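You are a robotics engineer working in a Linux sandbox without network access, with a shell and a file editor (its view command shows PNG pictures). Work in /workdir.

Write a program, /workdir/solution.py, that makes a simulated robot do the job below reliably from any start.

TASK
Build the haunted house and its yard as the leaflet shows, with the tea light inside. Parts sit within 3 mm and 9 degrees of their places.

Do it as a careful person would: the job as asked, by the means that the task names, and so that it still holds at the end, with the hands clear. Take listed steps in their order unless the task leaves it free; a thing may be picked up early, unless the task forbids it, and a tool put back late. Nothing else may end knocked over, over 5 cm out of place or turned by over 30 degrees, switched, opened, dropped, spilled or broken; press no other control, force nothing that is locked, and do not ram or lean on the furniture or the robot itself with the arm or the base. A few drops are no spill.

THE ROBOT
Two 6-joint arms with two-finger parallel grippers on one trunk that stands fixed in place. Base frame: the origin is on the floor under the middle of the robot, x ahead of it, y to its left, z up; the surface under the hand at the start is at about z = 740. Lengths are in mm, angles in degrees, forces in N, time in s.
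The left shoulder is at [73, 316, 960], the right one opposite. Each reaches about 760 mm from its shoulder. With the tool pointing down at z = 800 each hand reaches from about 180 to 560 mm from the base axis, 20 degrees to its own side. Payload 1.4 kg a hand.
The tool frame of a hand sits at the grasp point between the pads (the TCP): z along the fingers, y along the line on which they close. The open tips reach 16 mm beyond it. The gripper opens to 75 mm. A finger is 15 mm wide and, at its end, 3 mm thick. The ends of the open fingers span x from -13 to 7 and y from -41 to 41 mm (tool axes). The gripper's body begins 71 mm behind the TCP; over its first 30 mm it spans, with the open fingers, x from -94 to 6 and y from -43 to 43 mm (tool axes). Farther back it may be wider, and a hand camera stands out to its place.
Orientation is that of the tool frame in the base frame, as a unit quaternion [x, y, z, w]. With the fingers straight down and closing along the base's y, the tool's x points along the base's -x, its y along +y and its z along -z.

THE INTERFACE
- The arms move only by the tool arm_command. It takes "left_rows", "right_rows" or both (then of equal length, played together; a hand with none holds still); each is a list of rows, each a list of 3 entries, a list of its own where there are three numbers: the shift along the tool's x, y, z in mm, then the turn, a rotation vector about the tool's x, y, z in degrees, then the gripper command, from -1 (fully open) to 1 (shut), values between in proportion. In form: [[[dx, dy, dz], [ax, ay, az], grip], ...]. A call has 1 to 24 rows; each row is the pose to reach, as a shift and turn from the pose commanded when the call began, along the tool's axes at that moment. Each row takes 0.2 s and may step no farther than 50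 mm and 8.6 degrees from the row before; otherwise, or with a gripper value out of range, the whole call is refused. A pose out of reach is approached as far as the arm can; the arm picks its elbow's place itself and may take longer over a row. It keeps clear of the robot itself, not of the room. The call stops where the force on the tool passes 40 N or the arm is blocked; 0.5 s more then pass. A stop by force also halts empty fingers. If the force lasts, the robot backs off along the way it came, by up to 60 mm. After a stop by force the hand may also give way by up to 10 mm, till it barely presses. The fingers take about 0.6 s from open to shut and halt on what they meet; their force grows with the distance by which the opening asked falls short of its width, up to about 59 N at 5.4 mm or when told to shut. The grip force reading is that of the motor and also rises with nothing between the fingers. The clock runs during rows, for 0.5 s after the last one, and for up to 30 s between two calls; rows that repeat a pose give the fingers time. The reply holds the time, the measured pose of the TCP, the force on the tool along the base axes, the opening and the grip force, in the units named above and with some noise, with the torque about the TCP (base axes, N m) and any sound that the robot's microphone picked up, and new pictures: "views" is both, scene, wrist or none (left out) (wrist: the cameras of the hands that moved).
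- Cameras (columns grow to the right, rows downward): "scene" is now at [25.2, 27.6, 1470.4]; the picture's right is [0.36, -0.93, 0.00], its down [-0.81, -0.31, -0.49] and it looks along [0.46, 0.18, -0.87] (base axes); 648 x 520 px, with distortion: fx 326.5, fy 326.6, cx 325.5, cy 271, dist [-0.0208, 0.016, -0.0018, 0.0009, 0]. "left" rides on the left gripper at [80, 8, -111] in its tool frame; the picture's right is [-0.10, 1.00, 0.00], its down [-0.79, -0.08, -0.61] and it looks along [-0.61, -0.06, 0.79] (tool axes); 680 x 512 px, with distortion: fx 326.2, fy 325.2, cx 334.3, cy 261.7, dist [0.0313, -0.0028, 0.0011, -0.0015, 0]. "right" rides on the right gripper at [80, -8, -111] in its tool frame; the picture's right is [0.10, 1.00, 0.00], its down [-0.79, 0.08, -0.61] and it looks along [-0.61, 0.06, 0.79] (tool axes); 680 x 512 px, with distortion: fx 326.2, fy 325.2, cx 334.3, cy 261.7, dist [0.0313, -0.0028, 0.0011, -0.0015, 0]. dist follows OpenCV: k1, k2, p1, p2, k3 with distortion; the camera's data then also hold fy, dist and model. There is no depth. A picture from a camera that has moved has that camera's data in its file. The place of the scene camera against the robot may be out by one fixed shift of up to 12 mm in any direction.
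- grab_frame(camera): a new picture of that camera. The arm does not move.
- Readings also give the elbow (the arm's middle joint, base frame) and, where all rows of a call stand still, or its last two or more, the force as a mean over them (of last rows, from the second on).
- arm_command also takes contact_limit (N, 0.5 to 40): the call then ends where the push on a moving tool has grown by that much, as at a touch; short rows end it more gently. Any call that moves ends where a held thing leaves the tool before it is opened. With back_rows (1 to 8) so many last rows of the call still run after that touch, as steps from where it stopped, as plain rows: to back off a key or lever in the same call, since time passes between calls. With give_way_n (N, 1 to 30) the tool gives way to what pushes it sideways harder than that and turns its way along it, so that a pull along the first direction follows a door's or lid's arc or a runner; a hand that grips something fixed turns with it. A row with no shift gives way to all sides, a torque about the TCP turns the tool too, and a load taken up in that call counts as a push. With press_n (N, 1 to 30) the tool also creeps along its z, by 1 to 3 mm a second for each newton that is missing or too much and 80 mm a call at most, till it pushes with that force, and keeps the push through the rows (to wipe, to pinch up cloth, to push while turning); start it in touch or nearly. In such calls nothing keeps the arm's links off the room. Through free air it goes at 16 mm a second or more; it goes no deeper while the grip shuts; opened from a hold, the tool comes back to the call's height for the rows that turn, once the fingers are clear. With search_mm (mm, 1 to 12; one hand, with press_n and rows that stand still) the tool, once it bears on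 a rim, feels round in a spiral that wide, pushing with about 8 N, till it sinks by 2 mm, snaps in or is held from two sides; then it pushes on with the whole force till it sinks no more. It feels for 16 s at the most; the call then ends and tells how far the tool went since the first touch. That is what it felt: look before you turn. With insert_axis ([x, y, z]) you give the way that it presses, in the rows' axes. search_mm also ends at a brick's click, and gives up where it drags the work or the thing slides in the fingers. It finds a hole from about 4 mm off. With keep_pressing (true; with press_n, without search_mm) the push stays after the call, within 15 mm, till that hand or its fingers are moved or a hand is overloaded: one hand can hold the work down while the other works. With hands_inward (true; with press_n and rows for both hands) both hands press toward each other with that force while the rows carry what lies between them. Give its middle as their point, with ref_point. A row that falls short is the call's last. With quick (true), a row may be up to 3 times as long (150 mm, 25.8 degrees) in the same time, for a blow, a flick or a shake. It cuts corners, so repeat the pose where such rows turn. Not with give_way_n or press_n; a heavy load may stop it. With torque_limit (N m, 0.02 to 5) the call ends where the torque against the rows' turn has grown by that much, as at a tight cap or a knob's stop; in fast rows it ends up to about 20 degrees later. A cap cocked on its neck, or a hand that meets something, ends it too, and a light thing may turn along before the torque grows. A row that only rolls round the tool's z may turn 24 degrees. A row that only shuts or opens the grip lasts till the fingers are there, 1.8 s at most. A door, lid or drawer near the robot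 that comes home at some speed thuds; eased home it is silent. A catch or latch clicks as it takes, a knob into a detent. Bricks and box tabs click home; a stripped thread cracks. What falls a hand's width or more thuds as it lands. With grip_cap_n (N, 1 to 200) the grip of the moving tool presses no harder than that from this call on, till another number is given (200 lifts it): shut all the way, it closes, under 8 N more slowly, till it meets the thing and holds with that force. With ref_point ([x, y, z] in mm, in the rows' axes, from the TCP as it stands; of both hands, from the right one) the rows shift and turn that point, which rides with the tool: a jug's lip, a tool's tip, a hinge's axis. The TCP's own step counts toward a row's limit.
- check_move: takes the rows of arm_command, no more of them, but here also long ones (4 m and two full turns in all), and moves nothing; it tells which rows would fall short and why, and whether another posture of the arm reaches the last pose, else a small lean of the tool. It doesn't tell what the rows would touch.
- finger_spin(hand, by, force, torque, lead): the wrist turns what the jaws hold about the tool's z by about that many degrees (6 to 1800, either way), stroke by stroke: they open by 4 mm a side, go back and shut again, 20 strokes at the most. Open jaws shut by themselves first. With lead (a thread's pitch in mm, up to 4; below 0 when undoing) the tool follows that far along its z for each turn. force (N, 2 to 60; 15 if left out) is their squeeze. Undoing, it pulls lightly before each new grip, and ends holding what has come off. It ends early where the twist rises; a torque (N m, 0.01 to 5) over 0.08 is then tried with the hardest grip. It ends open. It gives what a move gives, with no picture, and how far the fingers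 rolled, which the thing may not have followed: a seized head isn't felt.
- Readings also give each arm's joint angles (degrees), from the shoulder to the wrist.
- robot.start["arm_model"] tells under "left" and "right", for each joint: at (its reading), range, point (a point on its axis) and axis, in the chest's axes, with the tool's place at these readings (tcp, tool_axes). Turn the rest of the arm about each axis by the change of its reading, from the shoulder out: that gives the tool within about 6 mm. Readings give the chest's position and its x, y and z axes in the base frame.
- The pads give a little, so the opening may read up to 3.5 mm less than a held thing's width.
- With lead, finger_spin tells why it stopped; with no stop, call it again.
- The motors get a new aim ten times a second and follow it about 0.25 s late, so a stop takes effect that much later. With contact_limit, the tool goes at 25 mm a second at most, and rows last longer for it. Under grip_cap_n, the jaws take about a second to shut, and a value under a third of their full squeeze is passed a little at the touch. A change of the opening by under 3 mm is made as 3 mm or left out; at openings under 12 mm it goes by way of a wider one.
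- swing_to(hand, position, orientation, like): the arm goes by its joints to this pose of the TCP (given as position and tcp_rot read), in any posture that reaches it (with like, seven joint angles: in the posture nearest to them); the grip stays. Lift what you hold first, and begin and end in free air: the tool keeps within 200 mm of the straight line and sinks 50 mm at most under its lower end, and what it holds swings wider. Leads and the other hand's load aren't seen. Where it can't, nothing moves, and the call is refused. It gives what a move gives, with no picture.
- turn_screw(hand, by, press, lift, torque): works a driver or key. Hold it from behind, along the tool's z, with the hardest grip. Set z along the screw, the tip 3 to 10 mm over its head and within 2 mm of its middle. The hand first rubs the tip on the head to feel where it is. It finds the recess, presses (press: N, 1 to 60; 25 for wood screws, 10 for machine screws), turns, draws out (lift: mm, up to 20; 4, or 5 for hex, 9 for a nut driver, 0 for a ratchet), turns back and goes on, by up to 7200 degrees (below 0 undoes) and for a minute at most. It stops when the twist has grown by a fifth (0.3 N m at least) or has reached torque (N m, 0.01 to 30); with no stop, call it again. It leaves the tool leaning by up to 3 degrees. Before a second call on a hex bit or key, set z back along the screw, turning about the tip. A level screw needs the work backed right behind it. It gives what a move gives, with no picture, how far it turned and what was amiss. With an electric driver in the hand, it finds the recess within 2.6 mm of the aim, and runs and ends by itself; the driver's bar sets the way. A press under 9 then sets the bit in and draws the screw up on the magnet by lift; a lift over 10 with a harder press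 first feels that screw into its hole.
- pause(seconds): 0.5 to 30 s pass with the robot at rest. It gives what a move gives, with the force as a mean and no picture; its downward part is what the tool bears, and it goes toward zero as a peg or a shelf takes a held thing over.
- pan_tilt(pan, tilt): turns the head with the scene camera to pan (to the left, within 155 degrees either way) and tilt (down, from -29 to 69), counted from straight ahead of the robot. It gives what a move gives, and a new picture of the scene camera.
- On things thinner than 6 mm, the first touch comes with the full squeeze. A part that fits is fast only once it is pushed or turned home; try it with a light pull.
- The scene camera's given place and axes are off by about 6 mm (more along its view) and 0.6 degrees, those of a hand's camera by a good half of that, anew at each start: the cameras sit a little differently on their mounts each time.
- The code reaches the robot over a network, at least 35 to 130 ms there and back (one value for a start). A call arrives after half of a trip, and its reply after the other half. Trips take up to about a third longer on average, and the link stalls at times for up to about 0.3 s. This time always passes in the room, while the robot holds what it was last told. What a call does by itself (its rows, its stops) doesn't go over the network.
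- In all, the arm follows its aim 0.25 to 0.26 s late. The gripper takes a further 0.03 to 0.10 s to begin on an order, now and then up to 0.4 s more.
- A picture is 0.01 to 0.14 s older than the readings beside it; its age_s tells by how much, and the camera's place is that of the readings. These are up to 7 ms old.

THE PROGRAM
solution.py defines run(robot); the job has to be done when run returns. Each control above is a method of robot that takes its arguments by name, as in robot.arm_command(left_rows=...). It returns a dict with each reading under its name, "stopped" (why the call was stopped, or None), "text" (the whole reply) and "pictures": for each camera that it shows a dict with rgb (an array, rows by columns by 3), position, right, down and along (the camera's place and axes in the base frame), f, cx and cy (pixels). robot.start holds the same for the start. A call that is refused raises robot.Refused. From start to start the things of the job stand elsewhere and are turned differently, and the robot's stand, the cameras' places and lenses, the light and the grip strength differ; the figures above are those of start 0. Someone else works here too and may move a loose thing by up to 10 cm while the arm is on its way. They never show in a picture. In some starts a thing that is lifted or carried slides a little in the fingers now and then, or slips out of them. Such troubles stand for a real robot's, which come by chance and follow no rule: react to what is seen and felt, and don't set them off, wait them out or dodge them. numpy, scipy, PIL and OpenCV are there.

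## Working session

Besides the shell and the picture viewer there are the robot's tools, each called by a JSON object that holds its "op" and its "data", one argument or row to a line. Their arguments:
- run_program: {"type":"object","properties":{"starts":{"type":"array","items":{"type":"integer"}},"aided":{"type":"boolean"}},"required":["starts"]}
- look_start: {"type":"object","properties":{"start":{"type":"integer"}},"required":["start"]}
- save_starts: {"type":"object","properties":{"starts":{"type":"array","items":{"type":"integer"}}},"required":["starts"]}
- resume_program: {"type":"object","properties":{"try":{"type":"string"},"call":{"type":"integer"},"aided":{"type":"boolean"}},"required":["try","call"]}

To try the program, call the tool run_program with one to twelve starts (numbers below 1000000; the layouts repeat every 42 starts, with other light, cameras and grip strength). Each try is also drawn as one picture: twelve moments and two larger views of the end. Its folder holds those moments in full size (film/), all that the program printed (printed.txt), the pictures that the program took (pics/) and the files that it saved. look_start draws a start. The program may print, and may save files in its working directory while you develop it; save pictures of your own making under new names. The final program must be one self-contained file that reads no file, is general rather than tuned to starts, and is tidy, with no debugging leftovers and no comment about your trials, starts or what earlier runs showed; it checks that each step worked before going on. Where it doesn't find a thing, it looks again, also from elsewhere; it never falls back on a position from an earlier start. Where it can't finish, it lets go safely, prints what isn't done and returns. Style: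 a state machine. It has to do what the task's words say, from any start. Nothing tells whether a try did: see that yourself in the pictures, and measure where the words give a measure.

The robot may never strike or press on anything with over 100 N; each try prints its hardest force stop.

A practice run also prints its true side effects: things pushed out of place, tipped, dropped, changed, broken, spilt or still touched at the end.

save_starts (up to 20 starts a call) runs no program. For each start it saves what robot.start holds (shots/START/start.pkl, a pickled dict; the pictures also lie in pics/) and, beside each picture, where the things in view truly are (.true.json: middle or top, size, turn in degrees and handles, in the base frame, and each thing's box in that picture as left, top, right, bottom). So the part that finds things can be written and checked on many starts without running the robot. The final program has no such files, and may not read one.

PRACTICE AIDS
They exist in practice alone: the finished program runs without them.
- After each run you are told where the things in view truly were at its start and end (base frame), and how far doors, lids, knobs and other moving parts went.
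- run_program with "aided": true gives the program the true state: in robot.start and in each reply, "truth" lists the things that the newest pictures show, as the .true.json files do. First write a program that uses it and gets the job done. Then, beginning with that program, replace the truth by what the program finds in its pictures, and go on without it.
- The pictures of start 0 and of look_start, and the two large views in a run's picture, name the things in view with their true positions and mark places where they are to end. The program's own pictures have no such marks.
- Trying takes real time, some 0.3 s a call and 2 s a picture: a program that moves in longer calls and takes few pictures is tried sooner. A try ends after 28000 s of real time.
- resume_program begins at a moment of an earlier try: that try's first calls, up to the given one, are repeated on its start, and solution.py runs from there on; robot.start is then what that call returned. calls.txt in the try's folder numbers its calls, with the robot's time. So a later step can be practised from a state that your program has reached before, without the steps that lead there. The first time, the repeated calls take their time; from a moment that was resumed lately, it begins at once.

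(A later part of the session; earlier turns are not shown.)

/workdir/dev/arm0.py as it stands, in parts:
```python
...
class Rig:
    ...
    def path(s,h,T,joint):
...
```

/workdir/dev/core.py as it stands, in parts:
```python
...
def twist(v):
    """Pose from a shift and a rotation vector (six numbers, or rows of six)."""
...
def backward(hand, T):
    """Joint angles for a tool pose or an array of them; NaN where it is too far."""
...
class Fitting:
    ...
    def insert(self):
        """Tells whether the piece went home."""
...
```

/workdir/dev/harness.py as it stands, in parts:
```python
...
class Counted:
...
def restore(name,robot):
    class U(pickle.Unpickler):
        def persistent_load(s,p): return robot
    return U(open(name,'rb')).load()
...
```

```bash
cd /workdir/dev; cat src/50_moving.py; python3 - <<'EOF'
import pickle,numpy as np
C=pickle.load(open('/workdir/runs/036_start480/calls.pkl','rb'))
for n,k,kw,r in C:
    if n in (175,178,184,186,221,224,225,227,233,235,237,245,247):
        print(n,k,len(kw.get('left_rows',[])),r.get('t'),r['left_position'],r['left_joint angles'],r.get('stopped'),{a:b for a,b in r.items() if a not in C[2][3] })
EOF
```

```text
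# --------------------------------------------------------------------------
# Moving the arms
# --------------------------------------------------------------------------

STICTION = np.array([0.09, 0.42, 0.22, 0.2, 0.1, 0.3])  # how far each joint trails its command while it moves
STIFFNESS = np.array([80, 80, 80, 12, 10, 10]) * 1000 * math.pi / 180  # N mm per degree


class Trouble(Exception):
    """A step did not go as it should."""


class NoRoute(Trouble):
    """An arm cannot get there; it has touched nothing."""


def between(A, B, step=49.0, turn_step=8.4):
    """Poses on the straight way from A to B, without A."""
    d = untwist(inv(A) @ B)
    count = max(1, math.ceil(norm(d[:3]) / step), math.ceil(norm(d[3:]) / turn_step))
    return ramp(A, B, count)


def lead(move):
    """What the joints' commands must be ahead by, against their friction, for a move of the joints."""
    return STICTION * np.clip(move / 0.08, -1, 1)


def ramp(A, B, count):
    return list(A @ twist(np.arange(1, count + 1)[:, None] / count * untwist(inv(A) @ B)))


class Arms:
    def __init__(self, robot, belief, rng):
        self.robot, self.belief, self.rng = robot, belief, rng
        belief.read(robot.start)
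        self.aims = {hand: arm.reading for hand, arm in belief.arms.items()}
        self.grips = {hand: -1.0 for hand in SIDE}

    def play(self, hand, aims, **options):
        """Lead a hand through poses given as the arm reads them."""
        aims = [pose for A, B in zip([self.aims[hand], *aims], aims) for pose in between(A, B)]
        for first in range(0, len(aims), 24):
            some = aims[first:first + 24]
            steps = untwist(inv(self.aims[hand]) @ np.array(some))
            rows = [[step[:3].tolist(), step[3:].tolist(), self.grips[hand]] for step in steps]
            reply = self.robot.arm_command(**{hand + "_rows": rows}, **options)
            self.belief.read(reply)
            short = next((reply[key] for key in reply if "reach" in key), None)
            self.aims[hand] = self.belief.arms[hand].reading if short or reply["stopped"] else some[-1]
            if short:
                raise NoRoute(f"the {hand} arm fell short: {short}")
            if reply["stopped"]:
                raise Trouble(f"the {hand} arm stopped: {reply['stopped']}")

    def set_opening(self, hand, opening):
        """The jaws go to this opening with the hand's next move."""
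        self.grips[hand] = 1 - 2 * opening / FULL_OPENING

    def jaws(self, hand, opening, **options):
        self.set_opening(hand, opening)
        self.play(hand, [self.aims[hand]] * 2, **options)

    def posture_for(self, hand, goal):
        """The posture for a true tool pose, or for one a little short of it."""
        for short in (0, 2, 4):
            posture = self.belief.posture(hand, drawn_in(hand, goal, short))
            if slack(posture) > -1:
                return posture
        raise NoRoute(f"a pose is out of the {hand} arm's reach")

    def travel(self, hand, posture, insist=False, step=45.0):
        """Go to a posture round all obstacles; if it insists, also by a narrow way."""
        room = Room(self.belief)
        room.openings[hand] = max(room.openings[hand], (1 - self.grips[hand]) * FULL_OPENING / 2)
        route = room.route(hand, posture, self.rng) or insist and room.route(hand, posture, self.rng, 4.0)
        if not route:
            raise NoRoute(f"no free way for the {hand} arm")
        aims, last = [], posture_of(hand, self.aims[hand])
        for q in route:
            fine = forward(hand, last + np.linspace(0, 1, 41)[:, None] * (q - last))
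            distances, angles = gap(fine[:-1], fine[1:])
            along = np.r_[0, np.cumsum(np.maximum(distances / step, angles / 7.5))]
            parts = np.interp(np.linspace(0, along[-1], math.ceil(along[-1]) + 2)[1:], along, np.linspace(0, 1, 41))
            aims += list(forward(hand, last + parts[:, None] * (q - last)))
            aims.append(aims[-1])
            last = q
        self.play(hand, aims)

    def park(self, hand, posture=PARKED):
        if abs(self.belief.arms[hand].joints - posture).max() > 3:
            self.travel(hand, posture, posture is PARKED)

    def park_both(self):
        """One arm may be in the other's way, so each gets a second turn."""
        for hand in SIDE:
            with suppress(NoRoute):
                self.park(hand)
        for hand in SIDE:
            self.park(hand)

    def go(self, hand, goal, then=()):
        """Travel to a true tool pose. The other arm makes way for it, and for the poses that follow."""
        posture, other = self.posture_for(hand, goal), OTHER[hand]
        for aside in (self.belief.arms[other].joints, HOME, PARKED):
            room = Room(self.belief).suppose(other, self.belief.tools(other, aside))
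            if aside is PARKED or room.from_other_arm(hand, np.array([goal, *then])).min() > 22:
                try:
                    self.park(other, aside)
                    return self.travel(hand, posture, aside is PARKED)
                except NoRoute:
                    if aside is PARKED:
                        raise

    def slide(self, hand, *goals, step=15.0):
        """Go straight to each of some true tool poses."""
        aims, last = [], posture_of(hand, self.belief.arms[hand].reading)
        for goal in goals:
            wanted = self.posture_for(hand, goal)
            start, end = forward(hand, np.array([last, wanted]) + lead(wanted - last))
            aims += [start] + between(start, end, step, 3.0)
            last = wanted
        self.play(hand, aims)

    def settle(self, hand, goal, tolerance, frame=np.eye(4), tries=4):
        """Correct the tool's pose until a frame that rides on it is where it should be."""
        for _ in range(tries):
            if (abs(untwist(inv(goal @ frame) @ self.belief.pose(hand) @ frame)[:3]) < tolerance).all():
                return
            self.slide(hand, goal)

    def bearing(self, hand, goal, force, point, way=(0, 0, 0)):
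        """The command under which the tool, at a true pose and about to move a short way, exerts a force at a point."""
        wanted = self.posture_for(hand, goal)
        moved = apply(forward(hand, wanted + np.vstack([np.zeros(6), 0.01 * np.eye(6)])), apply(inv(goal), [point]))[:, 0]
        torques = (moved[1:] - moved[0]) @ force / math.radians(0.01)
        return forward(hand, wanted + lead(self.posture_for(hand, shift(*way) @ goal) - wanted) + torques / STIFFNESS)

    def relax(self, hand):
        """Stop pushing, and stay where the arm is."""
        self.play(hand, ramp(self.aims[hand], self.belief.arms[hand].reading, 2))
175 arm_command 8 348.6 [405.1, 48.8, 866.0] [40.2, 43.6, 0.0, 70.3, 63.4, 91.9, -35.5] None {'t': 348.6, 'left_position': [405.1, 48.8, 866.0], 'left_tcp_rot': [0.613, 0.789, 0.016, 0.024], 'left_contact_force': [-1.4, 0.4, -2.0], 'left_moment': [-0.04, -0.01, -0.01], 'left_grip_width': 13.2, 'left_gripper_force': 0.0, 'left_joint angles': [40.2, 43.6, 0.0, 70.3, 63.4, 91.9, -35.5], 'left_elbow': [214.0, 168.7, 1151.0], 'right_position': [293.3, -113.4, 876.0], 'right_tcp_rot': [0.421, 0.697, 0.578, -0.062], 'right_contact_force': [0.5, -0.2, -2.3], 'right_moment': [-0.01, 0.01, 0.02], 'right_grip_width': 47.2, 'right_gripper_force': 0.0, 'right_joint angles': [6.3, 25.8, 0.0, 168.1, -70.5, 36.1, 99.2], 'right_elbow': [193.9, -285.0, 1198.2], "left joints allow a turn about the tool's z of": [80.0, -160.0], 'chest position': [0.0, 0.1, 959.9], 'chest axes': [[1.0, 0.0, 0.0], [0.0, 1.0, 0.0], [0.0, 0.0, 1.0]], 'head pan, tilt': [-0.6, 55.5]}
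178 arm_command 13 353.3 [620.5, 244.8, 908.2] [4.5, 66.2, 0.0, 19.2, 78.4, 71.7, -81.5] None {'t': 353.3, 'left_position': [620.5, 244.8, 908.2], 'left_tcp_rot': [0.683, 0.7, -0.037, 0.207], 'left_contact_force': [-7.0, 0.6, -2.5], 'left_moment': [-0.06, -1.13, 0.05], 'left_grip_width': 21.2, 'left_gripper_force': 0.0, 'left_joint angles': [4.5, 66.2, 0.0, 19.2, 78.4, 71.7, -81.5], 'left_elbow': [321.1, 279.0, 1067.1], 'right_position': [293.2, -113.3, 876.0], 'right_tcp_rot': [0.421, 0.697, 0.578, -0.062], 'right_contact_force': [1.3, -1.0, -0.9], 'right_moment': [-0.01, 0.01, 0.01], 'right_grip_width': 47.2, 'right_gripper_force': 0.0, 'right_joint angles': [6.3, 25.8, 0.0, 168.1, -70.5, 36.1, 99.2], 'right_elbow': [193.9, -285.0, 1198.2], "left joints allow a turn about the tool's z of": [30.0, 0.0], 'chest position': [0.0, 0.1, 959.9], 'chest axes': [[1.0, 0.0001, 0.0], [-0.0001, 1.0, 0.0], [0.0, 0.0, 1.0]], 'head pan, tilt': [-0.6, 55.5]}
184 arm_command 24 369.9 [584.9, 223.9, 867.6] [10.2, 65.4, 0.0, 28.8, 78.3, 81.7, -75.9] None {'t': 369.9, 'left_position': [584.9, 223.9, 867.6], 'left_tcp_rot': [0.683, 0.724, -0.025, 0.093], 'left_contact_force': [-9.7, 1.7, -1.8], 'left_moment': [0.05, -0.06, -0.02], 'left_grip_width': 21.2, 'left_gripper_force': 0.0, 'left_joint angles': [10.2, 65.4, 0.0, 28.8, 78.3, 81.7, -75.9], 'left_elbow': [316.0, 254.1, 1070.0], 'right_position': [246.6, -485.7, 1034.7], 'right_tcp_rot': [0.377, 0.911, -0.064, 0.158], 'right_contact_force': [0.0, 0.5, -1.1], 'right_moment': [0.0, -0.06, -0.04], 'right_grip_width': 47.2, 'right_gripper_force': 0.0, 'right_joint angles': [-45.0, -9.2, 0.0, 100.3, 69.3, 89.8, 0.0], 'right_elbow': [43.9, -284.0, 1220.9], "left joints allow a turn about the tool's z of": [40.0, 0.0], 'chest position': [0.0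, 0.1, 959.9], 'chest axes': [[1.0, 0.0, 0.0], [0.0, 1.0, 0.0], [0.0, 0.0, 1.0]], 'head pan, tilt': [-0.6, 55.5]}
186 arm_command 7 372.6 [589.2, 215.9, 824.4] [11.0, 62.3, 0.0, 44.9, 63.2, 81.9, -75.4] None {'t': 372.6, 'left_position': [589.2, 215.9, 824.4], 'left_tcp_rot': [0.685, 0.72, -0.015, 0.108], 'left_contact_force': [1.8, -0.8, 1.9], 'left_moment': [0.06, 0.04, -0.02], 'left_grip_width': 21.2, 'left_gripper_force': 0.0, 'left_joint angles': [11.0, 62.3, 0.0, 44.9, 63.2, 81.9, -75.4], 'left_elbow': [308.9, 250.9, 1083.3], 'right_position': [246.6, -485.7, 1034.8], 'right_tcp_rot': [0.377, 0.911, -0.064, 0.158], 'right_contact_force': [0.4, 0.6, -1.6], 'right_moment': [0.03, -0.02, 0.01], 'right_grip_width': 47.2, 'right_gripper_force': 0.1, 'right_joint angles': [-45.0, -9.2, 0.0, 100.3, 69.3, 89.8, 0.0], 'right_elbow': [43.9, -284.0, 1220.9], "left joints allow a turn about the tool's z of": [40.0, -30.0], 'chest position': [0.0, 0.1, 959.9], 'chest axes': [[1.0, 0.0, 0.0], [0.0, 1.0, 0.0], [0.0, 0.0, 1.0]], 'head pan, tilt': [-0.6, 55.5]}
221 arm_command 9 434.8 [344.6, 367.8, 843.6] [-20.8, 12.8, 0.0, 122.6, 42.4, 91.4, 73.8] None {'t': 434.8, 'left_position': [344.6, 367.8, 843.6], 'left_tcp_rot': [0.735, -0.678, -0.002, -0.022], 'left_contact_force': [0.7, 0.8, -1.9], 'left_moment': [0.05, -0.02, -0.01], 'left_grip_width': 13.2, 'left_gripper_force': 0.1, 'left_joint angles': [-20.8, 12.8, 0.0, 122.6, 42.4, 91.4, 73.8], 'left_elbow': [133.1, 328.1, 1217.1], 'right_position': [364.8, -18.2, 882.3], 'right_tcp_rot': [-0.111, 0.831, 0.526, -0.143], 'right_contact_force': [-2.1, -0.8, 0.3], 'right_moment': [-0.06, 0.02, 0.0], 'right_grip_width': 47.2, 'right_gripper_force': 0.0, 'right_joint angles': [21.1, 47.9, 0.0, 83.8, 51.9, 24.0, 3.6], 'right_elbow': [261.0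, -222.0, 1137.1], "left joints allow a turn about the tool's z of": [200.0, -40.0], 'chest position': [0.0, 0.1, 959.9], 'chest axes': [[1.0, 0.0, 0.0], [0.0, 1.0, 0.0], [0.0, 0.0, 1.0]], 'head pan, tilt': [-0.6, 55.5]}
224 arm_command 24 441.8 [516.8, 403.1, 911.4] [-7.7, 51.7, 0.0, 45.7, 79.9, 91.2, -58.7] None {'t': 441.8, 'left_position': [516.8, 403.1, 911.4], 'left_tcp_rot': [0.43, 0.902, 0.021, 0.014], 'left_contact_force': [-9.3, -0.3, -2.3], 'left_moment': [0.01, -0.1, 0.07], 'left_grip_width': 21.2, 'left_gripper_force': 0.0, 'left_joint angles': [-7.7, 51.7, 0.0, 45.7, 79.9, 91.2, -58.7], 'left_elbow': [285.0, 330.2, 1123.9], 'right_position': [364.9, -18.3, 882.3], 'right_tcp_rot': [-0.111, 0.831, 0.526, -0.143], 'right_contact_force': [-0.9, -1.0, 1.1], 'right_moment': [-0.03, 0.03, -0.01], 'right_grip_width': 47.2, 'right_gripper_force': 0.0, 'right_joint angles': [21.1, 47.9, 0.0, 83.8, 51.9, 24.0, 3.6], 'right_elbow': [262.0, -222.1, 1137.1], "left joints allow a turn about the tool's z of": [50.0, -30.0], 'chest position': [0.0, 0.1, 959.9], 'chest axes': [[1.0, 0.0, 0.0], [0.0, 1.0, 0.0], [0.0, 0.0, 1.0]], 'head pan, tilt': [-0.6, 55.5]}
225 arm_command 6 443.6 [589.2, 389.5, 897.8] [-4.5, 62.9, 0.0, 28.4, 80.7, 91.3, -90.3] None {'t': 443.6, 'left_position': [589.2, 389.5, 897.8], 'left_tcp_rot': [0.678, 0.731, 0.058, 0.038], 'left_contact_force': [-5.3, 0.2, -4.6], 'left_moment': [0.0, -0.71, 0.06], 'left_grip_width': 21.2, 'left_gripper_force': 0.1, 'left_joint angles': [-4.5, 62.9, 0.0, 28.4, 80.7, 91.3, -90.3], 'left_elbow': [314.2, 319.8, 1080.0], 'right_position': [364.8, -18.2, 882.2], 'right_tcp_rot': [-0.111, 0.831, 0.526, -0.143], 'right_contact_force': [-2.0, -1.0, 1.2], 'right_moment': [-0.01, 0.03, 0.01], 'right_grip_width': 47.2, 'right_gripper_force':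 0.0, 'right_joint angles': [21.1, 48.0, 0.0, 83.8, 51.9, 24.0, 3.6], 'right_elbow': [262.0, -222.1, 1137.1], "left joints allow a turn about the tool's z of": [20.0, 0.0], 'chest position': [0.0, 0.1, 959.9], 'chest axes': [[1.0, 0.0, 0.0], [0.0, 1.0, 0.0], [0.0, 0.0, 1.0]], 'head pan, tilt': [-0.6, 55.5]}
227 arm_command 7 446.4 [590.3, 390.8, 884.8] [-4.3, 58.0, 0.0, 41.3, 71.1, 92.4, -90.9] None {'t': 446.4, 'left_position': [590.3, 390.8, 884.8], 'left_tcp_rot': [0.682, 0.726, 0.076, 0.04], 'left_contact_force': [0.2, -0.5, 13.6], 'left_moment': [-0.18, 0.3, 0.02], 'left_grip_width': 21.0, 'left_gripper_force': 0.0, 'left_joint angles': [-4.3, 58.0, 0.0, 41.3, 71.1, 92.4, -90.9], 'left_elbow': [303.0, 318.0, 1100.1], 'right_position': [364.9, -18.2, 882.2], 'right_tcp_rot': [-0.111, 0.831, 0.526, -0.143], 'right_contact_force': [-0.9, 0.6, 0.6], 'right_moment': [-0.03, -0.03, 0.03], 'right_grip_width': 47.2, 'right_gripper_force': 0.0, 'right_joint angles': [21.1, 48.0, 0.0, 83.8, 51.9, 23.9, 3.6], 'right_elbow': [262.0, -222.1, 1137.1], "left joints allow a turn about the tool's z of": [20.0, -20.0], 'chest position': [-0.3, -0.1, 959.9], 'chest axes': [[1.0, 0.0, 0.0003], [0.0, 1.0, 0.0002], [-0.0003, -0.0002, 1.0]], 'head pan, tilt': [-0.6, 55.5]}
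233 arm_command 8 456.5 [588.9, 390.0, 907.0] [-4.3, 62.0, 0.0, 28.3, 81.2, 92.2, -90.6] None {'t': 456.5, 'left_position': [588.9, 390.0, 907.0], 'left_tcp_rot': [0.681, 0.728, 0.068, 0.036], 'left_contact_force': [-11.4, -0.3, -4.4], 'left_moment': [0.1, -0.69, 0.0], 'left_grip_width': 21.2, 'left_gripper_force': 0.0, 'left_joint angles': [-4.3, 62.0, 0.0, 28.3, 81.2, 92.2, -90.6], 'left_elbow': [311.8, 318.8, 1084.3], 'right_position': [364.9, -18.2, 882.1], 'right_tcp_rot': [-0.111, 0.831, 0.526, -0.143], 'right_contact_force': [-0.9, -0.3, 1.2], 'right_moment': [-0.02, 0.01, 0.03], 'right_grip_width': 47.2, 'right_gripper_force': 0.1, 'right_joint angles': [21.1, 48.0, 0.0, 83.8, 51.9, 23.9, 3.6], 'right_elbow': [262.0, -222.1, 1137.1], "left joints allow a turn about the tool's z of": [20.0, 0.0], 'chest position': [0.0, 0.1, 959.9], 'chest axes': [[1.0, 0.0, 0.0], [0.0, 1.0, 0.0], [0.0, 0.0, 1.0]], 'head pan, tilt': [-0.6, 55.5]}
235 arm_command 3 458.9 [569.7, 391.8, 910.8] [-4.9, 57.4, 0.0, 35.7, 81.0, 91.4, -91.2] None {'t': 458.9, 'left_position': [569.7, 391.8, 910.8], 'left_tcp_rot': [0.682, 0.729, 0.046, 0.025], 'left_contact_force': [2.4, 0.3, 1.9], 'left_moment': [0.01, -0.06, 0.06], 'left_grip_width': 21.2, 'left_gripper_force': 0.0, 'left_joint angles': [-4.9, 57.4, 0.0, 35.7, 81.0, 91.4, -91.2], 'left_elbow': [301.8, 321.0, 1102.0], 'right_position': [364.9, -18.2, 882.1], 'right_tcp_rot': [-0.111, 0.831, 0.526, -0.143], 'right_contact_force': [-1.1, -0.2, -0.1], 'right_moment': [-0.01, 0.03, 0.0], 'right_grip_width': 47.2, 'right_gripper_force': 0.1, 'right_joint angles': [21.1, 48.0, 0.0, 83.8, 51.9, 23.9, 3.6], 'right_elbow': [262.0, -222.1, 1137.1], "left joints allow a turn about the tool's z of": [20.0, -10.0], 'chest position': [0.0, 0.1, 959.9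], 'chest axes': [[1.0, 0.0, 0.0], [0.0, 1.0, 0.0], [0.0, 0.0, 1.0]], 'head pan, tilt': [-0.6, 55.5]}
237 arm_command 8 461.7 [563.5, 390.0, 882.8] [-4.4, 53.1, 0.0, 50.5, 70.3, 92.5, -90.3] None {'t': 461.7, 'left_position': [563.5, 390.0, 882.8], 'left_tcp_rot': [0.68, 0.731, 0.054, 0.021], 'left_contact_force': [3.2, -0.5, 14.0], 'left_moment': [-0.15, 0.01, -0.07], 'left_grip_width': 20.8, 'left_gripper_force': 0.0, 'left_joint angles': [-4.4, 53.1, 0.0, 50.5, 70.3, 92.5, -90.3], 'left_elbow': [290.0, 318.2, 1119.1], 'right_position': [364.9, -18.2, 882.0], 'right_tcp_rot': [-0.111, 0.831, 0.526, -0.143], 'right_contact_force': [-2.0, -0.4, 0.0], 'right_moment': [-0.01, -0.01, -0.01], 'right_grip_width': 47.2, 'right_gripper_force': 0.0, 'right_joint angles': [21.1, 48.0, 0.0, 83.8, 51.9, 23.9, 3.6], 'right_elbow': [262.0, -222.1, 1137.1], "left joints allow a turn about the tool's z of": [20.0, -40.0], 'chest position': [-0.3, -0.1, 959.9], 'chest axes': [[1.0, 0.0, 0.0003], [0.0, 1.0, 0.0002], [-0.0003, -0.0002, 1.0]], 'head pan, tilt': [-0.6, 55.5]}
245 arm_command 4 471.9 [566.8, 401.0, 899.6] [-9.1, 59.0, 0.0, 33.9, 82.8, 81.7, -95.1] None {'t': 471.9, 'left_position': [566.8, 401.0, 899.6], 'left_tcp_rot': [0.682, 0.727, -0.014, 0.08], 'left_contact_force': [-4.9, -0.3, -1.2], 'left_moment': [0.08, -0.13, 0.04], 'left_grip_width': 21.2, 'left_gripper_force': 0.1, 'left_joint angles': [-9.1, 59.0, 0.0, 33.9, 82.8, 81.7, -95.1], 'left_elbow': [303.0, 339.1, 1096.1], 'right_position': [364.9, -18.1, 881.9], 'right_tcp_rot': [-0.111, 0.831, 0.526, -0.143], 'right_contact_force': [-0.5, -0.6, 1.4], 'right_moment': [-0.03, 0.0, -0.01], 'right_grip_width': 47.2, 'right_gripper_force': 0.0, 'right_joint angles': [21.1, 48.0, 0.0, 83.8, 51.9, 23.9, 3.6], 'right_elbow':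 [262.0, -222.1, 1137.1], "left joints allow a turn about the tool's z of": [20.0, 0.0], 'chest position': [0.0, 0.1, 959.9], 'chest axes': [[1.0, 0.0, 0.0], [0.0, 1.0, 0.0], [0.0, 0.0, 1.0]], 'head pan, tilt': [-0.6, 55.5]}
247 arm_command 7 474.5 [565.4, 392.2, 824.9] [-8.3, 59.1, 0.0, 50.6, 67.3, 81.3, -94.2] None {'t': 474.5, 'left_position': [565.4, 392.2, 824.9], 'left_tcp_rot': [0.681, 0.728, -0.027, 0.075], 'left_contact_force': [-1.5, -0.4, 0.2], 'left_moment': [0.01, 0.03, -0.03], 'left_grip_width': 21.2, 'left_gripper_force': 0.2, 'left_joint angles': [-8.3, 59.1, 0.0, 50.6, 67.3, 81.3, -94.2], 'left_elbow': [303.8, 336.0, 1096.0], 'right_position': [364.9, -18.1, 881.9], 'right_tcp_rot': [-0.111, 0.831, 0.526, -0.143], 'right_contact_force': [-1.8, -0.6, -0.2], 'right_moment': [-0.03, 0.03, -0.02], 'right_grip_width': 47.2, 'right_gripper_force': 0.1, 'right_joint angles': [21.1, 48.0, 0.0, 83.8, 51.9, 23.9, 3.6], 'right_elbow': [262.0, -222.1, 1137.1], "left joints allow a turn about the tool's z of": [20.0, -30.0], 'chest position': [0.0, 0.1, 959.9], 'chest axes': [[1.0, 0.0, 0.0], [0.0, 1.0, 0.0], [0.0, 0.0, 1.0]], 'head pan, tilt': [-0.6, 55.5]}
```

```bash
cd /workdir/dev; python3 show.py 036_start480 179 185 226 228 236 238 plain=1; cat src/10_geometry.py | sed -n 90,180p
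```

```text
def tilt_of(T):
    return math.degrees(math.acos(min(1.0, T[2, 2])))


def flat(x, y, z, yaw):
    return shift(x, y, z) @ turn(2, yaw)


# --------------------------------------------------------------------------
# The robot
# --------------------------------------------------------------------------

SIDE = {"left": 1.0, "right": -1.0}
OTHER = {"left": "right", "right": "left"}
SHOULDER = np.array([60.0, 300.0, 960.0])
SHOULDER_OUT, UPPER_ARM, FOREARM, ELBOW_OUT, WRIST = 20.0, 264.0, 245.0, 60.0, 73.7
HAND = np.array([44.1, 0.0, 166.5])
JOINT_RANGE = np.array([[-148, 173], [-88, 118], [2, 175], [-88, 88], [2, 178], [-118, 118.0]])
FULL_OPENING = 75.0
DOWN = turn(1, 180)


def links(hand, q):
    """Frames of the six joints and of the tool, for one posture or rows of them."""
    s, q = SIDE[hand], np.asarray(q, float)
    steps = (shift(*SHOULDER * (1, s, 1)) @ turn(2, -s * q[..., 0]),
             shift(x=SHOULDER_OUT) @ turn(1, q[..., 1]),
             shift(z=UPPER_ARM) @ turn(1, q[..., 2]),
             shift(-ELBOW_OUT, 0, FOREARM) @ turn(1, q[..., 3]),
             shift(z=WRIST) @ turn(0, s * (90 - q[..., 4])),
             turn(2, -s * q[..., 5]),
             shift(*HAND))
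    frames = [steps[0]]
    for step in steps[1:]:
        frames.append(frames[-1] @ step)
    return frames


def forward(hand, q):
    return links(hand, q)[-1]


def backward(hand, T):
    """Joint angles for a tool pose or an array of them; NaN where it is too far."""
    s = SIDE[hand]
    wrist = T[..., :3, 3] - T[..., :3, 0] * HAND[0] - T[..., :3, 2] * HAND[2] - SHOULDER * (1, s, 1)
    azimuth = np.arctan2(wrist[..., 1], wrist[..., 0])
    cos, sin = np.cos(azimuth), np.sin(azimuth)
    sideways = cos[..., None] * T[..., 1, :3] - sin[..., None] * T[..., 0, :3]
    pitch = np.arctan2(cos * T[..., 0, 2] + sin * T[..., 1, 2], T[..., 2, 2]) % (2 * math.pi)
    lean, roll = np.arcsin(np.clip(-sideways[..., 2], -1, 1)), np.arctan2(sideways[..., 0], sideways[..., 1])
    out = np.hypot(wrist[..., 0], wrist[..., 1]) - SHOULDER_OUT - WRIST * np.sin(pitch)
    up = wrist[..., 2] - WRIST * np.cos(pitch)
    fore = math.hypot(FOREARM, ELBOW_OUT)
    cosine = (out**2 + up**2 - UPPER_ARM**2 - fore**2) / (2 * UPPER_ARM * fore)
    bend = np.arccos(np.where(abs(cosine) <= 1, cosine, np.nan))
    shoulder = np.arctan2(out, up) - np.arctan2(fore * np.sin(bend), UPPER_ARM + fore * cosine)
    elbow = bend + math.atan2(ELBOW_OUT, FOREARM)
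    return np.degrees(np.stack([-s * azimuth, shoulder, elbow, pitch - shoulder - elbow, math.pi / 2 - s * lean, -s * roll], -1))


def drawn_in(hand, T, distance):
    """A tool pose, shifted toward the shoulder."""
    return shift(*distance * unit(SHOULDER * (1, SIDE[hand], 1) - apply(T, [-HAND])[0])) @ T


def posture_of(hand, T):
    """Joint angles for a pose that the arm has taken, even at its very limit."""
    return next(q for q in (backward(hand, drawn_in(hand, T, short)) for short in range(0, 200, 2)) if not np.isnan(q).any())


def slack(q):
    """Degrees left to the nearest joint stop, or half the millimetres to a stretched arm; negative out of reach."""
    room = np.minimum(q - JOINT_RANGE[:, 0], JOINT_RANGE[:, 1] - q).min(-1)
    bend = q[..., 2] - math.degrees(math.atan2(ELBOW_OUT, FOREARM))
    return np.nan_to_num(np.minimum(room, (0.0196 * bend * abs(bend) - 1) / 2), nan=-90.0)


def hand_weight_torques(hand, q):
    """About the four joints that the hand's weight bends."""
    frames = links(hand, q)
    middle = apply(frames[-1], [(-35, 0, -110)])[..., 0, :]
    axes = [frames[j][..., :3, 1] for j in (1, 2, 3)] + [-SIDE[hand] * frames[4][..., :3, 0]]
    return np.stack([(axis * np.cross(middle - frames[j + 1][..., :3, 3], (0, 0, -0.012))).sum(-1)
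                     for j, axis in enumerate(axes)], -1)


def camera_mount(hand):
    return shift(80.4, 7.9 * SIDE[hand], -111.3) @ turn(2, 90 + 5.6 * SIDE[hand]) @ turn(0, -37.76)
```

View /workdir/tmp/g0.png

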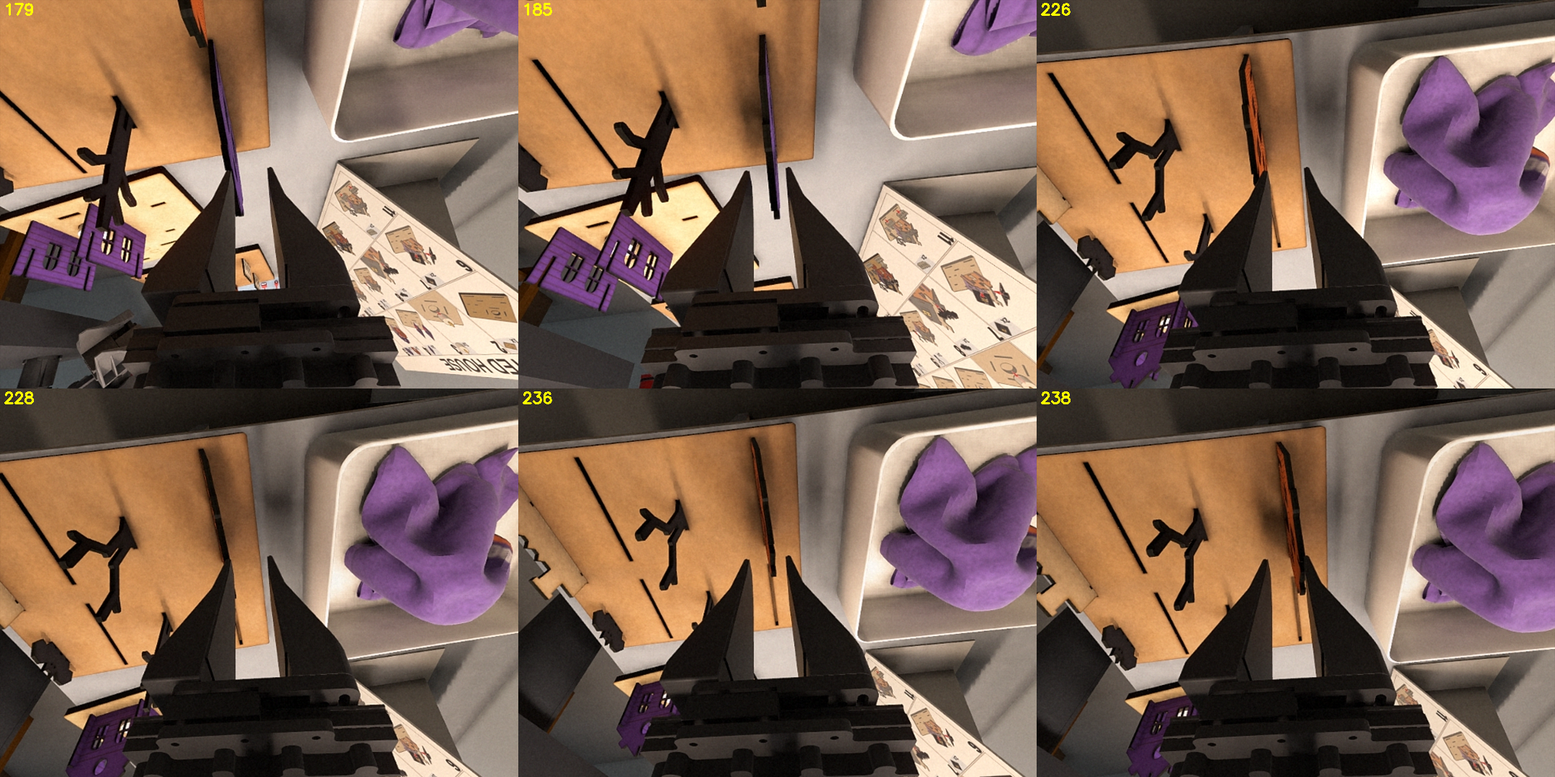

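```bash
cd /workdir/dev; cat > /tmp/q.py <<'EOF'
import sys; sys.path.insert(0,'/workdir/dev')
import os; os.chdir('/tmp')
from harness import *
np.set_printoptions(precision=1,suppress=True,linewidth=170)
RUN='/workdir/runs/036_start480'
C=pickle.load(open(RUN+'/calls.pkl','rb'))
class R: start={}; Refused=Exception
J,st,n0=restore(RUN+'/ck_0177.pkl',Counted(R()))
aim=J.arms.aims['left']
for n,k,kw,r in C[n0:248]:
    if 'left_rows' in kw:
        rows=kw['left_rows']; T=[aim@twist(np.r_[a,b]) for a,b,_ in rows]; aim=T[-1]
        if n in(178,184,224,225,227,233,235,237,245,247):
            if n in (178,225):
                for t in T: print('     ',t[:3,3],backward('left',t))
            print(n,aim[:3,3],backward('left',aim),'read',np.delete(r['left_joint angles'],2),r['left_moment'],r['left_contact_force'])
EOF
python3 /tmp/q.py; sed -n 1,200p src/35_room.py
```

```text
      [406.3  47.5 886.9] [ 40.2  42.9  66.7  67.4  91.8 -35.5]
      [405.3  48.2 902.3] [ 40.3  42.4  64.   70.7  91.8 -35.5]
      [403.7  49.3 917.6] [ 40.3  41.9  61.4  73.9  91.8 -35.4]
      [403.7  49.3 917.6] [ 40.3  41.9  61.4  73.9  91.8 -35.4]
      [433.2  66.4 915.9] [ 35.5  45.   56.1  75.6  89.1 -41.6]
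      [460.9  86.2 913.8] [ 30.9  48.1  51.   77.2  86.5 -47.6]
      [486.7 108.5 911.5] [ 26.3  51.   45.9  78.8  83.8 -53.5]
      [510.3 133.1 908.9] [ 21.8  54.   41.   80.4  81.3 -59.3]
      [531.7 159.6 906.3] [ 17.4  56.9  36.   82.   78.7 -65. ]
      [550.6 187.9 903.5] [ 13.   59.7  31.2  83.5  76.2 -70.7]
      [566.9 217.8 900.9] [  8.6  62.6  26.4  85.1  73.7 -76.3]
      [580.6 249.  898.2] [  4.3  65.4  21.6  86.6  71.2 -81.9]
      [580.6 249.  898.2] [  4.3  65.4  21.6  86.6  71.2 -81.9]
178 [580.6 249.  898.2] [  4.3  65.4  21.6  86.6  71.2 -81.9] read [  4.5  66.2  19.2  78.4  71.7 -81.5] [-0.06, -1.13, 0.05] [-7.0, 0.6, -2.5]
184 [583.8 222.4 862. ] [ 10.4  66.3  28.3  78.6  81.6 -75.8] read [ 10.2  65.4  28.8  78.3  81.7 -75.9] [0.05, -0.06, -0.02] [-9.7, 1.7, -1.8]
224 [518.4 402.7 909. ] [ -7.6  52.9  44.1  80.7  91.2 -59. ] read [ -7.7  51.7  45.7  79.9  91.2 -58.7] [0.01, -0.1, 0.07] [-9.3, -0.3, -2.3]
      [528.5 400.9 907.3] [ -6.9  55.   40.6  82.1  91.2 -65.3]
      [538.4 398.5 905.4] [ -6.3  57.1  37.1  83.4  91.2 -71.6]
      [548.  395.3 903.3] [ -5.7  59.2  33.6  84.8  91.2 -78. ]
      [557.4 391.4 901. ] [ -5.   61.4  30.1  86.2  91.2 -84.3]
      [566.4 386.7 898.4] [ -4.4  63.5  26.6  87.6  91.2 -90.6]
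      [566.4 386.7 898.4] [ -4.4  63.5  26.6  87.6  91.2 -90.6]
225 [566.4 386.7 898.4] [ -4.4  63.5  26.6  87.6  91.2 -90.6] read [ -4.5  62.9  28.4  80.7  91.3 -90.3] [0.0, -0.71, 0.06] [-5.3, 0.2, -4.6]
227 [572.4 387.5 832.5] [ -4.4  62.2  44.3  70.7  91.3 -90.7] read [ -4.3  58.   41.3  71.1  92.4 -90.9] [-0.18, 0.3, 0.02] [0.2, -0.5, 13.6]
233 [566.4 384.8 902. ] [ -4.2  63.2  26.3  87.9  91.2 -90.3] read [ -4.3  62.   28.3  81.2  92.2 -90.6] [0.1, -0.69, 0.0] [-11.4, -0.3, -4.4]
235 [564.7 390.7 905.6] [ -4.9  56.8  38.   80.5  91.2 -90.9] read [ -4.9  57.4  35.7  81.   91.4 -91.2] [0.01, -0.06, 0.06] [2.4, 0.3, 1.9]
237 [564.4 389.7 843.5] [ -4.8  56.9  51.9  67.1  91.1 -90.7] read [ -4.4  53.1  50.5  70.3  92.5 -90.3] [-0.15, 0.01, -0.07] [3.2, -0.5, 14.0]
245 [563.5 400.2 896.6] [ -9.2  60.2  32.2  84.6  81.2 -95.2] read [ -9.1  59.   33.9  82.8  81.7 -95.1] [0.08, -0.13, 0.04] [-4.9, -0.3, -1.2]
247 [564.9 390.2 823.4] [ -8.2  59.1  51.   67.1  81.1 -94.1] read [ -8.3  59.1  50.6  67.3  81.3 -94.2] [0.01, 0.03, -0.03] [-1.5, -0.4, 0.2]
# --------------------------------------------------------------------------
# The room at one moment: what is in the way of a hand or of a camera
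# --------------------------------------------------------------------------

FAR = 30.0  # clearances are not told apart beyond this
ROBOT_BOXES = np.array([[(-90, -450, 790), (170, 450, 866)], [(-70, -30, 860), (10, 50, 1600)]], float)
HOME = np.array([-8, -5, 100, 62, 90, -8.0])
PARKED = np.array([-45, -10, 100, 70, 90, 0.0])


def box_distance(points, box):
    beyond = np.maximum(box[0] - points, points - box[1])
    return norm(np.maximum(beyond, 0)) + np.minimum(beyond.max(-1), 0)


class Room:
    def __init__(self, belief):
        self.belief = belief
        self.poses = {name: belief.pose(name) for name in belief.things}
        self.tools = {hand: belief.pose(hand) for hand in SIDE}
        self.postures = {hand: arm.joints for hand, arm in belief.arms.items()}
        self.openings = {hand: arm.opening for hand, arm in belief.arms.items()}
        self.loads = {hand: belief.children(hand) for hand in SIDE}
        self.keep_out = list(belief.keep_out)

    def suppose(self, hand, tool, opening=None):
        """Imagine a hand, with its load, at another pose."""
        for name in self.loads[hand]:
            self.poses[name] = tool @ inv(self.tools[hand]) @ self.poses[name]
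        self.tools[hand], self.postures[hand] = tool, np.nan_to_num(self.belief.postures(hand, tool))
        self.openings[hand] = self.openings[hand] if opening is None else opening
        return self

    def with_poses(self, poses):
        room = copy.copy(self)
        room.poses = self.poses | poses
        return room

    def lying_on(self, board):
        """The loose things that lie on a board."""
        size = SHAPES[kind_of(board)][0].box[1, :2]
        return [name for name in LOOSE if self.belief.things[name].parent is None
                and (abs((inv(self.poses[board]) @ self.poses[name])[:2, 3]) < size).all()]

    def moved(self, board, pose):
        """The room after a board has moved, with what is on it."""
        move = pose @ inv(self.poses[board])
        return self.with_poses({name: move @ self.poses[name]
                                for name in [board, *self.belief.children(board), *self.lying_on(board)]})

    def emptied(self):
        """The room with nothing in the hands."""
        room = copy.copy(self)
        room.loads = {hand: [] for hand in SIDE}
        return room

    def solids(self, skip=()):
        return [(name, prism, pose @ prism.frame) for name, pose in self.poses.items() if name not in skip
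                for prism in SHAPES[kind_of(name)]]

    def distances(self, points, skip=()):
        """Distance of each point (n, 3) to the things and to the table."""
        least = np.minimum(points[:, 2] - TABLE_Z, FAR)
        for _, prism, frame in self.solids(skip):
            corners = apply(frame, block(*prism.box.T))
            low, high = corners.min(0) - FAR, corners.max(0) + FAR
            near = np.flatnonzero(points[:, 2] < high[2])
            near = near[((points[near] > low) & (points[near] < high)).all(1)]
            least[near] = np.minimum(least[near], prism.distance(apply(inv(frame), points[near])))
        return least

    def skin(self, hand, opening):
        """Points on a hand and its load, in the tool's frame."""
        return np.concatenate([hand_skin(hand, round(opening))] + [
            apply(inv(self.tools[hand]) @ self.poses[name], SKINS[kind_of(name)]) for name in self.loads[hand]])

    def balls(self, hand, tools):
        return arm_balls(links(hand, np.nan_to_num(self.belief.postures(hand, tools))))

    def clearance(self, hand, tools, opening=None, skip=(), alone=False, rough=False):
        """Least room round an arm, its hand and its load, for each of an array of tool poses."""
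        opening = self.openings[hand] if opening is None else opening
        skin = self.skin(hand, opening)
        skip = [*skip, *self.loads[hand], *(self.loads[OTHER[hand]] if alone else ())]
        points = apply(tools, skin[::3] if rough else skin)
        least = self.distances(points.reshape(-1, 3), skip).reshape(points.shape[:2]).min(1)
        few = points[:, ::1 if rough else 3]
        balls = self.balls(hand, tools)
        boxes = [(np.eye(4), box) for box in ROBOT_BOXES] + self.keep_out
        for frame, box in boxes:
            least = np.minimum(least, box_distance(apply(inv(frame), few), box).min(1))
        for frame, box in boxes + [(frame, prism.box) for _, prism, frame in self.solids(skip)]:
            least = np.minimum(least, (box_distance(apply(inv(frame), balls[:, 2:]), box) - ARM_RADII[2:]).min(1))
        own = norm(few[:, :, None] - balls[:, None, :10]) - ARM_RADII[:10] + 10
        least = np.minimum(least, own.min((1, 2)))
        return least if alone else np.minimum(least, self._from_other_arm(hand, few, balls))

    def from_other_arm(self, hand, tools):
        return self._from_other_arm(hand, apply(tools, self.skin(hand, self.openings[hand])[::3]), self.balls(hand, tools))

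    def _from_other_arm(self, hand, points, balls):
        other = OTHER[hand]
        theirs = arm_balls(links(other, self.postures[other]))
        between_arms = norm(balls[:, :, None] - theirs) - ARM_BERTHS[:, None] - ARM_BERTHS
        least = np.minimum(between_arms.min((1, 2)), (norm(points[:, :, None] - theirs) - ARM_BERTHS).min((1, 2)))
        for hull, frame in hand_solids(other, self.openings[other]):
            back = inv(self.tools[other] @ frame)
            least = np.minimum(least, hull.distance(apply(back, points)).min(1))
            least = np.minimum(least, (hull.distance(apply(back, balls)) - ARM_BERTHS).min(1))
        return least - 10

    def hidden(self, points, eye, camera, skip=(), snug=()):
        """Which points an eye does not see. Things in `snug` may touch the points."""
        hidden = np.zeros(len(points), bool)
        for name, prism, frame in self.solids(skip):
            back = inv(frame)
            hidden |= prism.hides(apply(back, points), apply(back, [eye])[0], -0.35 if name in snug else 1.0)
        for box in ROBOT_BOXES[:1]:
            hidden |= np.less(*ray_in_box(points, eye, box))
        for hand in SIDE:
            for hull, frame in hand_solids(hand, self.openings[hand])[:-2 if hand == camera else None]:
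                back = inv(self.tools[hand] @ frame)
                hidden |= hull.hides(apply(back, points), apply(back, [eye])[0], 1.0 if hand == camera else 2.5)
            balls = arm_balls(links(hand, self.postures[hand])) - eye
            ways = points - eye
            along = np.clip(ways @ balls.T / (ways**2).sum(1)[:, None], 0, 1)
            hidden |= (norm(along[..., None] * ways[:, None] - balls) < ARM_RADII).any(1)
        return hidden

    def edges_seen(self, name, view, camera, lens):
        """The edges of a thing that a camera at the pose `view` shows."""
        pose = self.poses[name]
        edges = facing_edges(SHAPES[kind_of(name)], (inv(pose) @ view)[:3, 3])
        points = apply(inv(view) @ pose, edges.points)
        edges = edges[lens.shows(lens.project(points)) & (points[:, 2] > 30)]
        snug = [self.belief.things[name].parent, *BOARDS]
        return edges[~self.hidden(apply(pose, edges.points), view[:3, 3], camera, [name], snug)]

    def route(self, hand, goal, rng, margin=14.0):
        """Postures that lead to the goal with room to spare, or None."""
        ends = np.array([self.postures[hand], goal])
        tools = self.belief.tools(hand, ends)
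        at_ends = self.clearance(hand, tools)

        def free(a, b):
            count = int(way_length(hand, a, b) / 14) + 2
            way = self.belief.tools(hand, a + np.linspace(0, 1, count)[:, None] * (b - a))
            need = np.minimum(margin, np.min([at_ends[i] - 2 + 0.15 * gap(tools[i], way)[0] for i in (0, 1)], 0))
            return all((self.clearance(hand, way[k::3]) >= need[k::3]).all() for k in range(min(3, count)))

        nodes = [*ends, HOME]
        for q, tool in zip(ends, tools):
            nodes += [q - (0, lift, 0, 0, 0, 0) for lift in (7, 18, 35)]
            nodes += [self.belief.postures(hand, T) for T in (shift(z=40) @ tool, shift(z=100) @ tool, tool @ shift(z=-50))]
        known = {}
        for _ in range(4):
            nodes = nodes[:2] + [q for q in nodes[2:] if slack(q) > 0.5]
            way = lazy_search(np.array(nodes), free, known)
            if way is not None:
                return [nodes[i] for i in way[1:]]
            more = ends[rng.integers(0, 2, 40)] + rng.normal(0, 18, (40, 6)) - (0, 15, 0, 0, 0, 0)
            more = more[slack(more) > 2]
            nodes += list(more[self.clearance(hand, self.belief.tools(hand, more)) > margin][:8])
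        return None


def way_length(hand, a, b):
    """About how far the hand's farthest point goes between two postures."""
    way = forward(hand, a + np.linspace(0, 1, 5)[:, None] * (b - a))
    distances, angles = gap(way[:-1], way[1:])
    return distances.sum() + 1.5 * angles.sum()


def lazy_search(nodes, free, known, most=40):
    """Shortest way from node 0 to node 1; only the links that it would use are checked."""
    lengths = norm((nodes[:, None] - nodes) * (1, 1, 1, 0.6, 0.6, 0.4)) + 5
    for _ in range(most):
        for (i, j), is_free in known.items():
            lengths[i, j] = lengths[j, i] = lengths[i, j] if is_free else np.inf
        costs, before = dijkstra(lengths, indices=0, return_predecessors=True)
        if np.isinf(costs[1]):
            return None
        way = [1]
        while way[0] != 0:
            way.insert(0, before[way[0]])
        for link in (tuple(sorted(pair)) for pair in zip(way, way[1:])):
            if link not in known:
                known[link] = free(nodes[link[0]], nodes[link[1]])
            if not known[link]:
                break
        else:
            return way
    return None
```

```bash
cd /workdir/dev; ls; wc -l src/*.py core.py; cat build.sh; cat stub.py
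```

```text
__pycache__
arm0.py
basefit.py
basegeo.npy
build.sh
calfit.py
core.py
dr.py
ed.py
exp.py
exp_hook.py
exp_roof.py
exptab.py
f1.py
f2.py
fake.py
fence.py
fing.py
fing2.py
fing3.py
flat.py
flat2.py
flat3.py
flat4.py
flips.py
fric.py
fric2.py
fric3.py
gl.py
h_doubt.py
harness.py
hk.py
hk2.py
hooks.py
hov.py
ia.py
ins.py
jumps.py
kin.py
kinfit.py
laps.py
lay
lay.py
lg
load.py
m1.py
m10.py
m11.py
m12.py
m13.py
m14.py
m2.py
m20.py
m21.py
m22.py
m3.py
m4.py
m5.py
m6.py
m7.py
m8.py
m9.py
mont.py
mount_left.npy
mount_right.npy
o1.py
ortho.py
plan.py
pre.pkl
reach.py
reach2.py
reach3.py
replay.py
runs.py
sec.py
shapes.py
show.py
smoke.py
src
src_bak_020
src_bak_021
src_bak_022
src_bak_024
src_bak_025
src_bak_026
src_bak_027
src_bak_030
src_bak_031
src_bak_035
steps.py
stub.py
t_cal.py
t_scene.py
t_surv.py
vis0.py
why.py
   178 src/10_geometry.py
   175 src/20_models.py
    96 src/25_bodies.py
   134 src/28_kit.py
   157 src/30_belief.py
   193 src/35_room.py
   202 src/40_vision.py
   137 src/45_eyes.py
   141 src/50_moving.py
   342 src/60_planning.py
   224 src/65_finding.py
   433 src/70_skills.py
   267 src/80_job.py
  2700 core.py
  5379 total
#!/bin/bash
# concatenates the sources into core.py
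cd /workdir/dev
python - <<'PY'
import glob,re
parts=[open(f).read().strip('\n') for f in sorted(glob.glob('src/*.py'))]
open('core.py','w').write('\n\n\n'.join(parts)+'\n')
PY
import sys; sys.path.insert(0,'/workdir/dev')
from harness import *
def run(robot):
    drive(robot, None, 1650)
```

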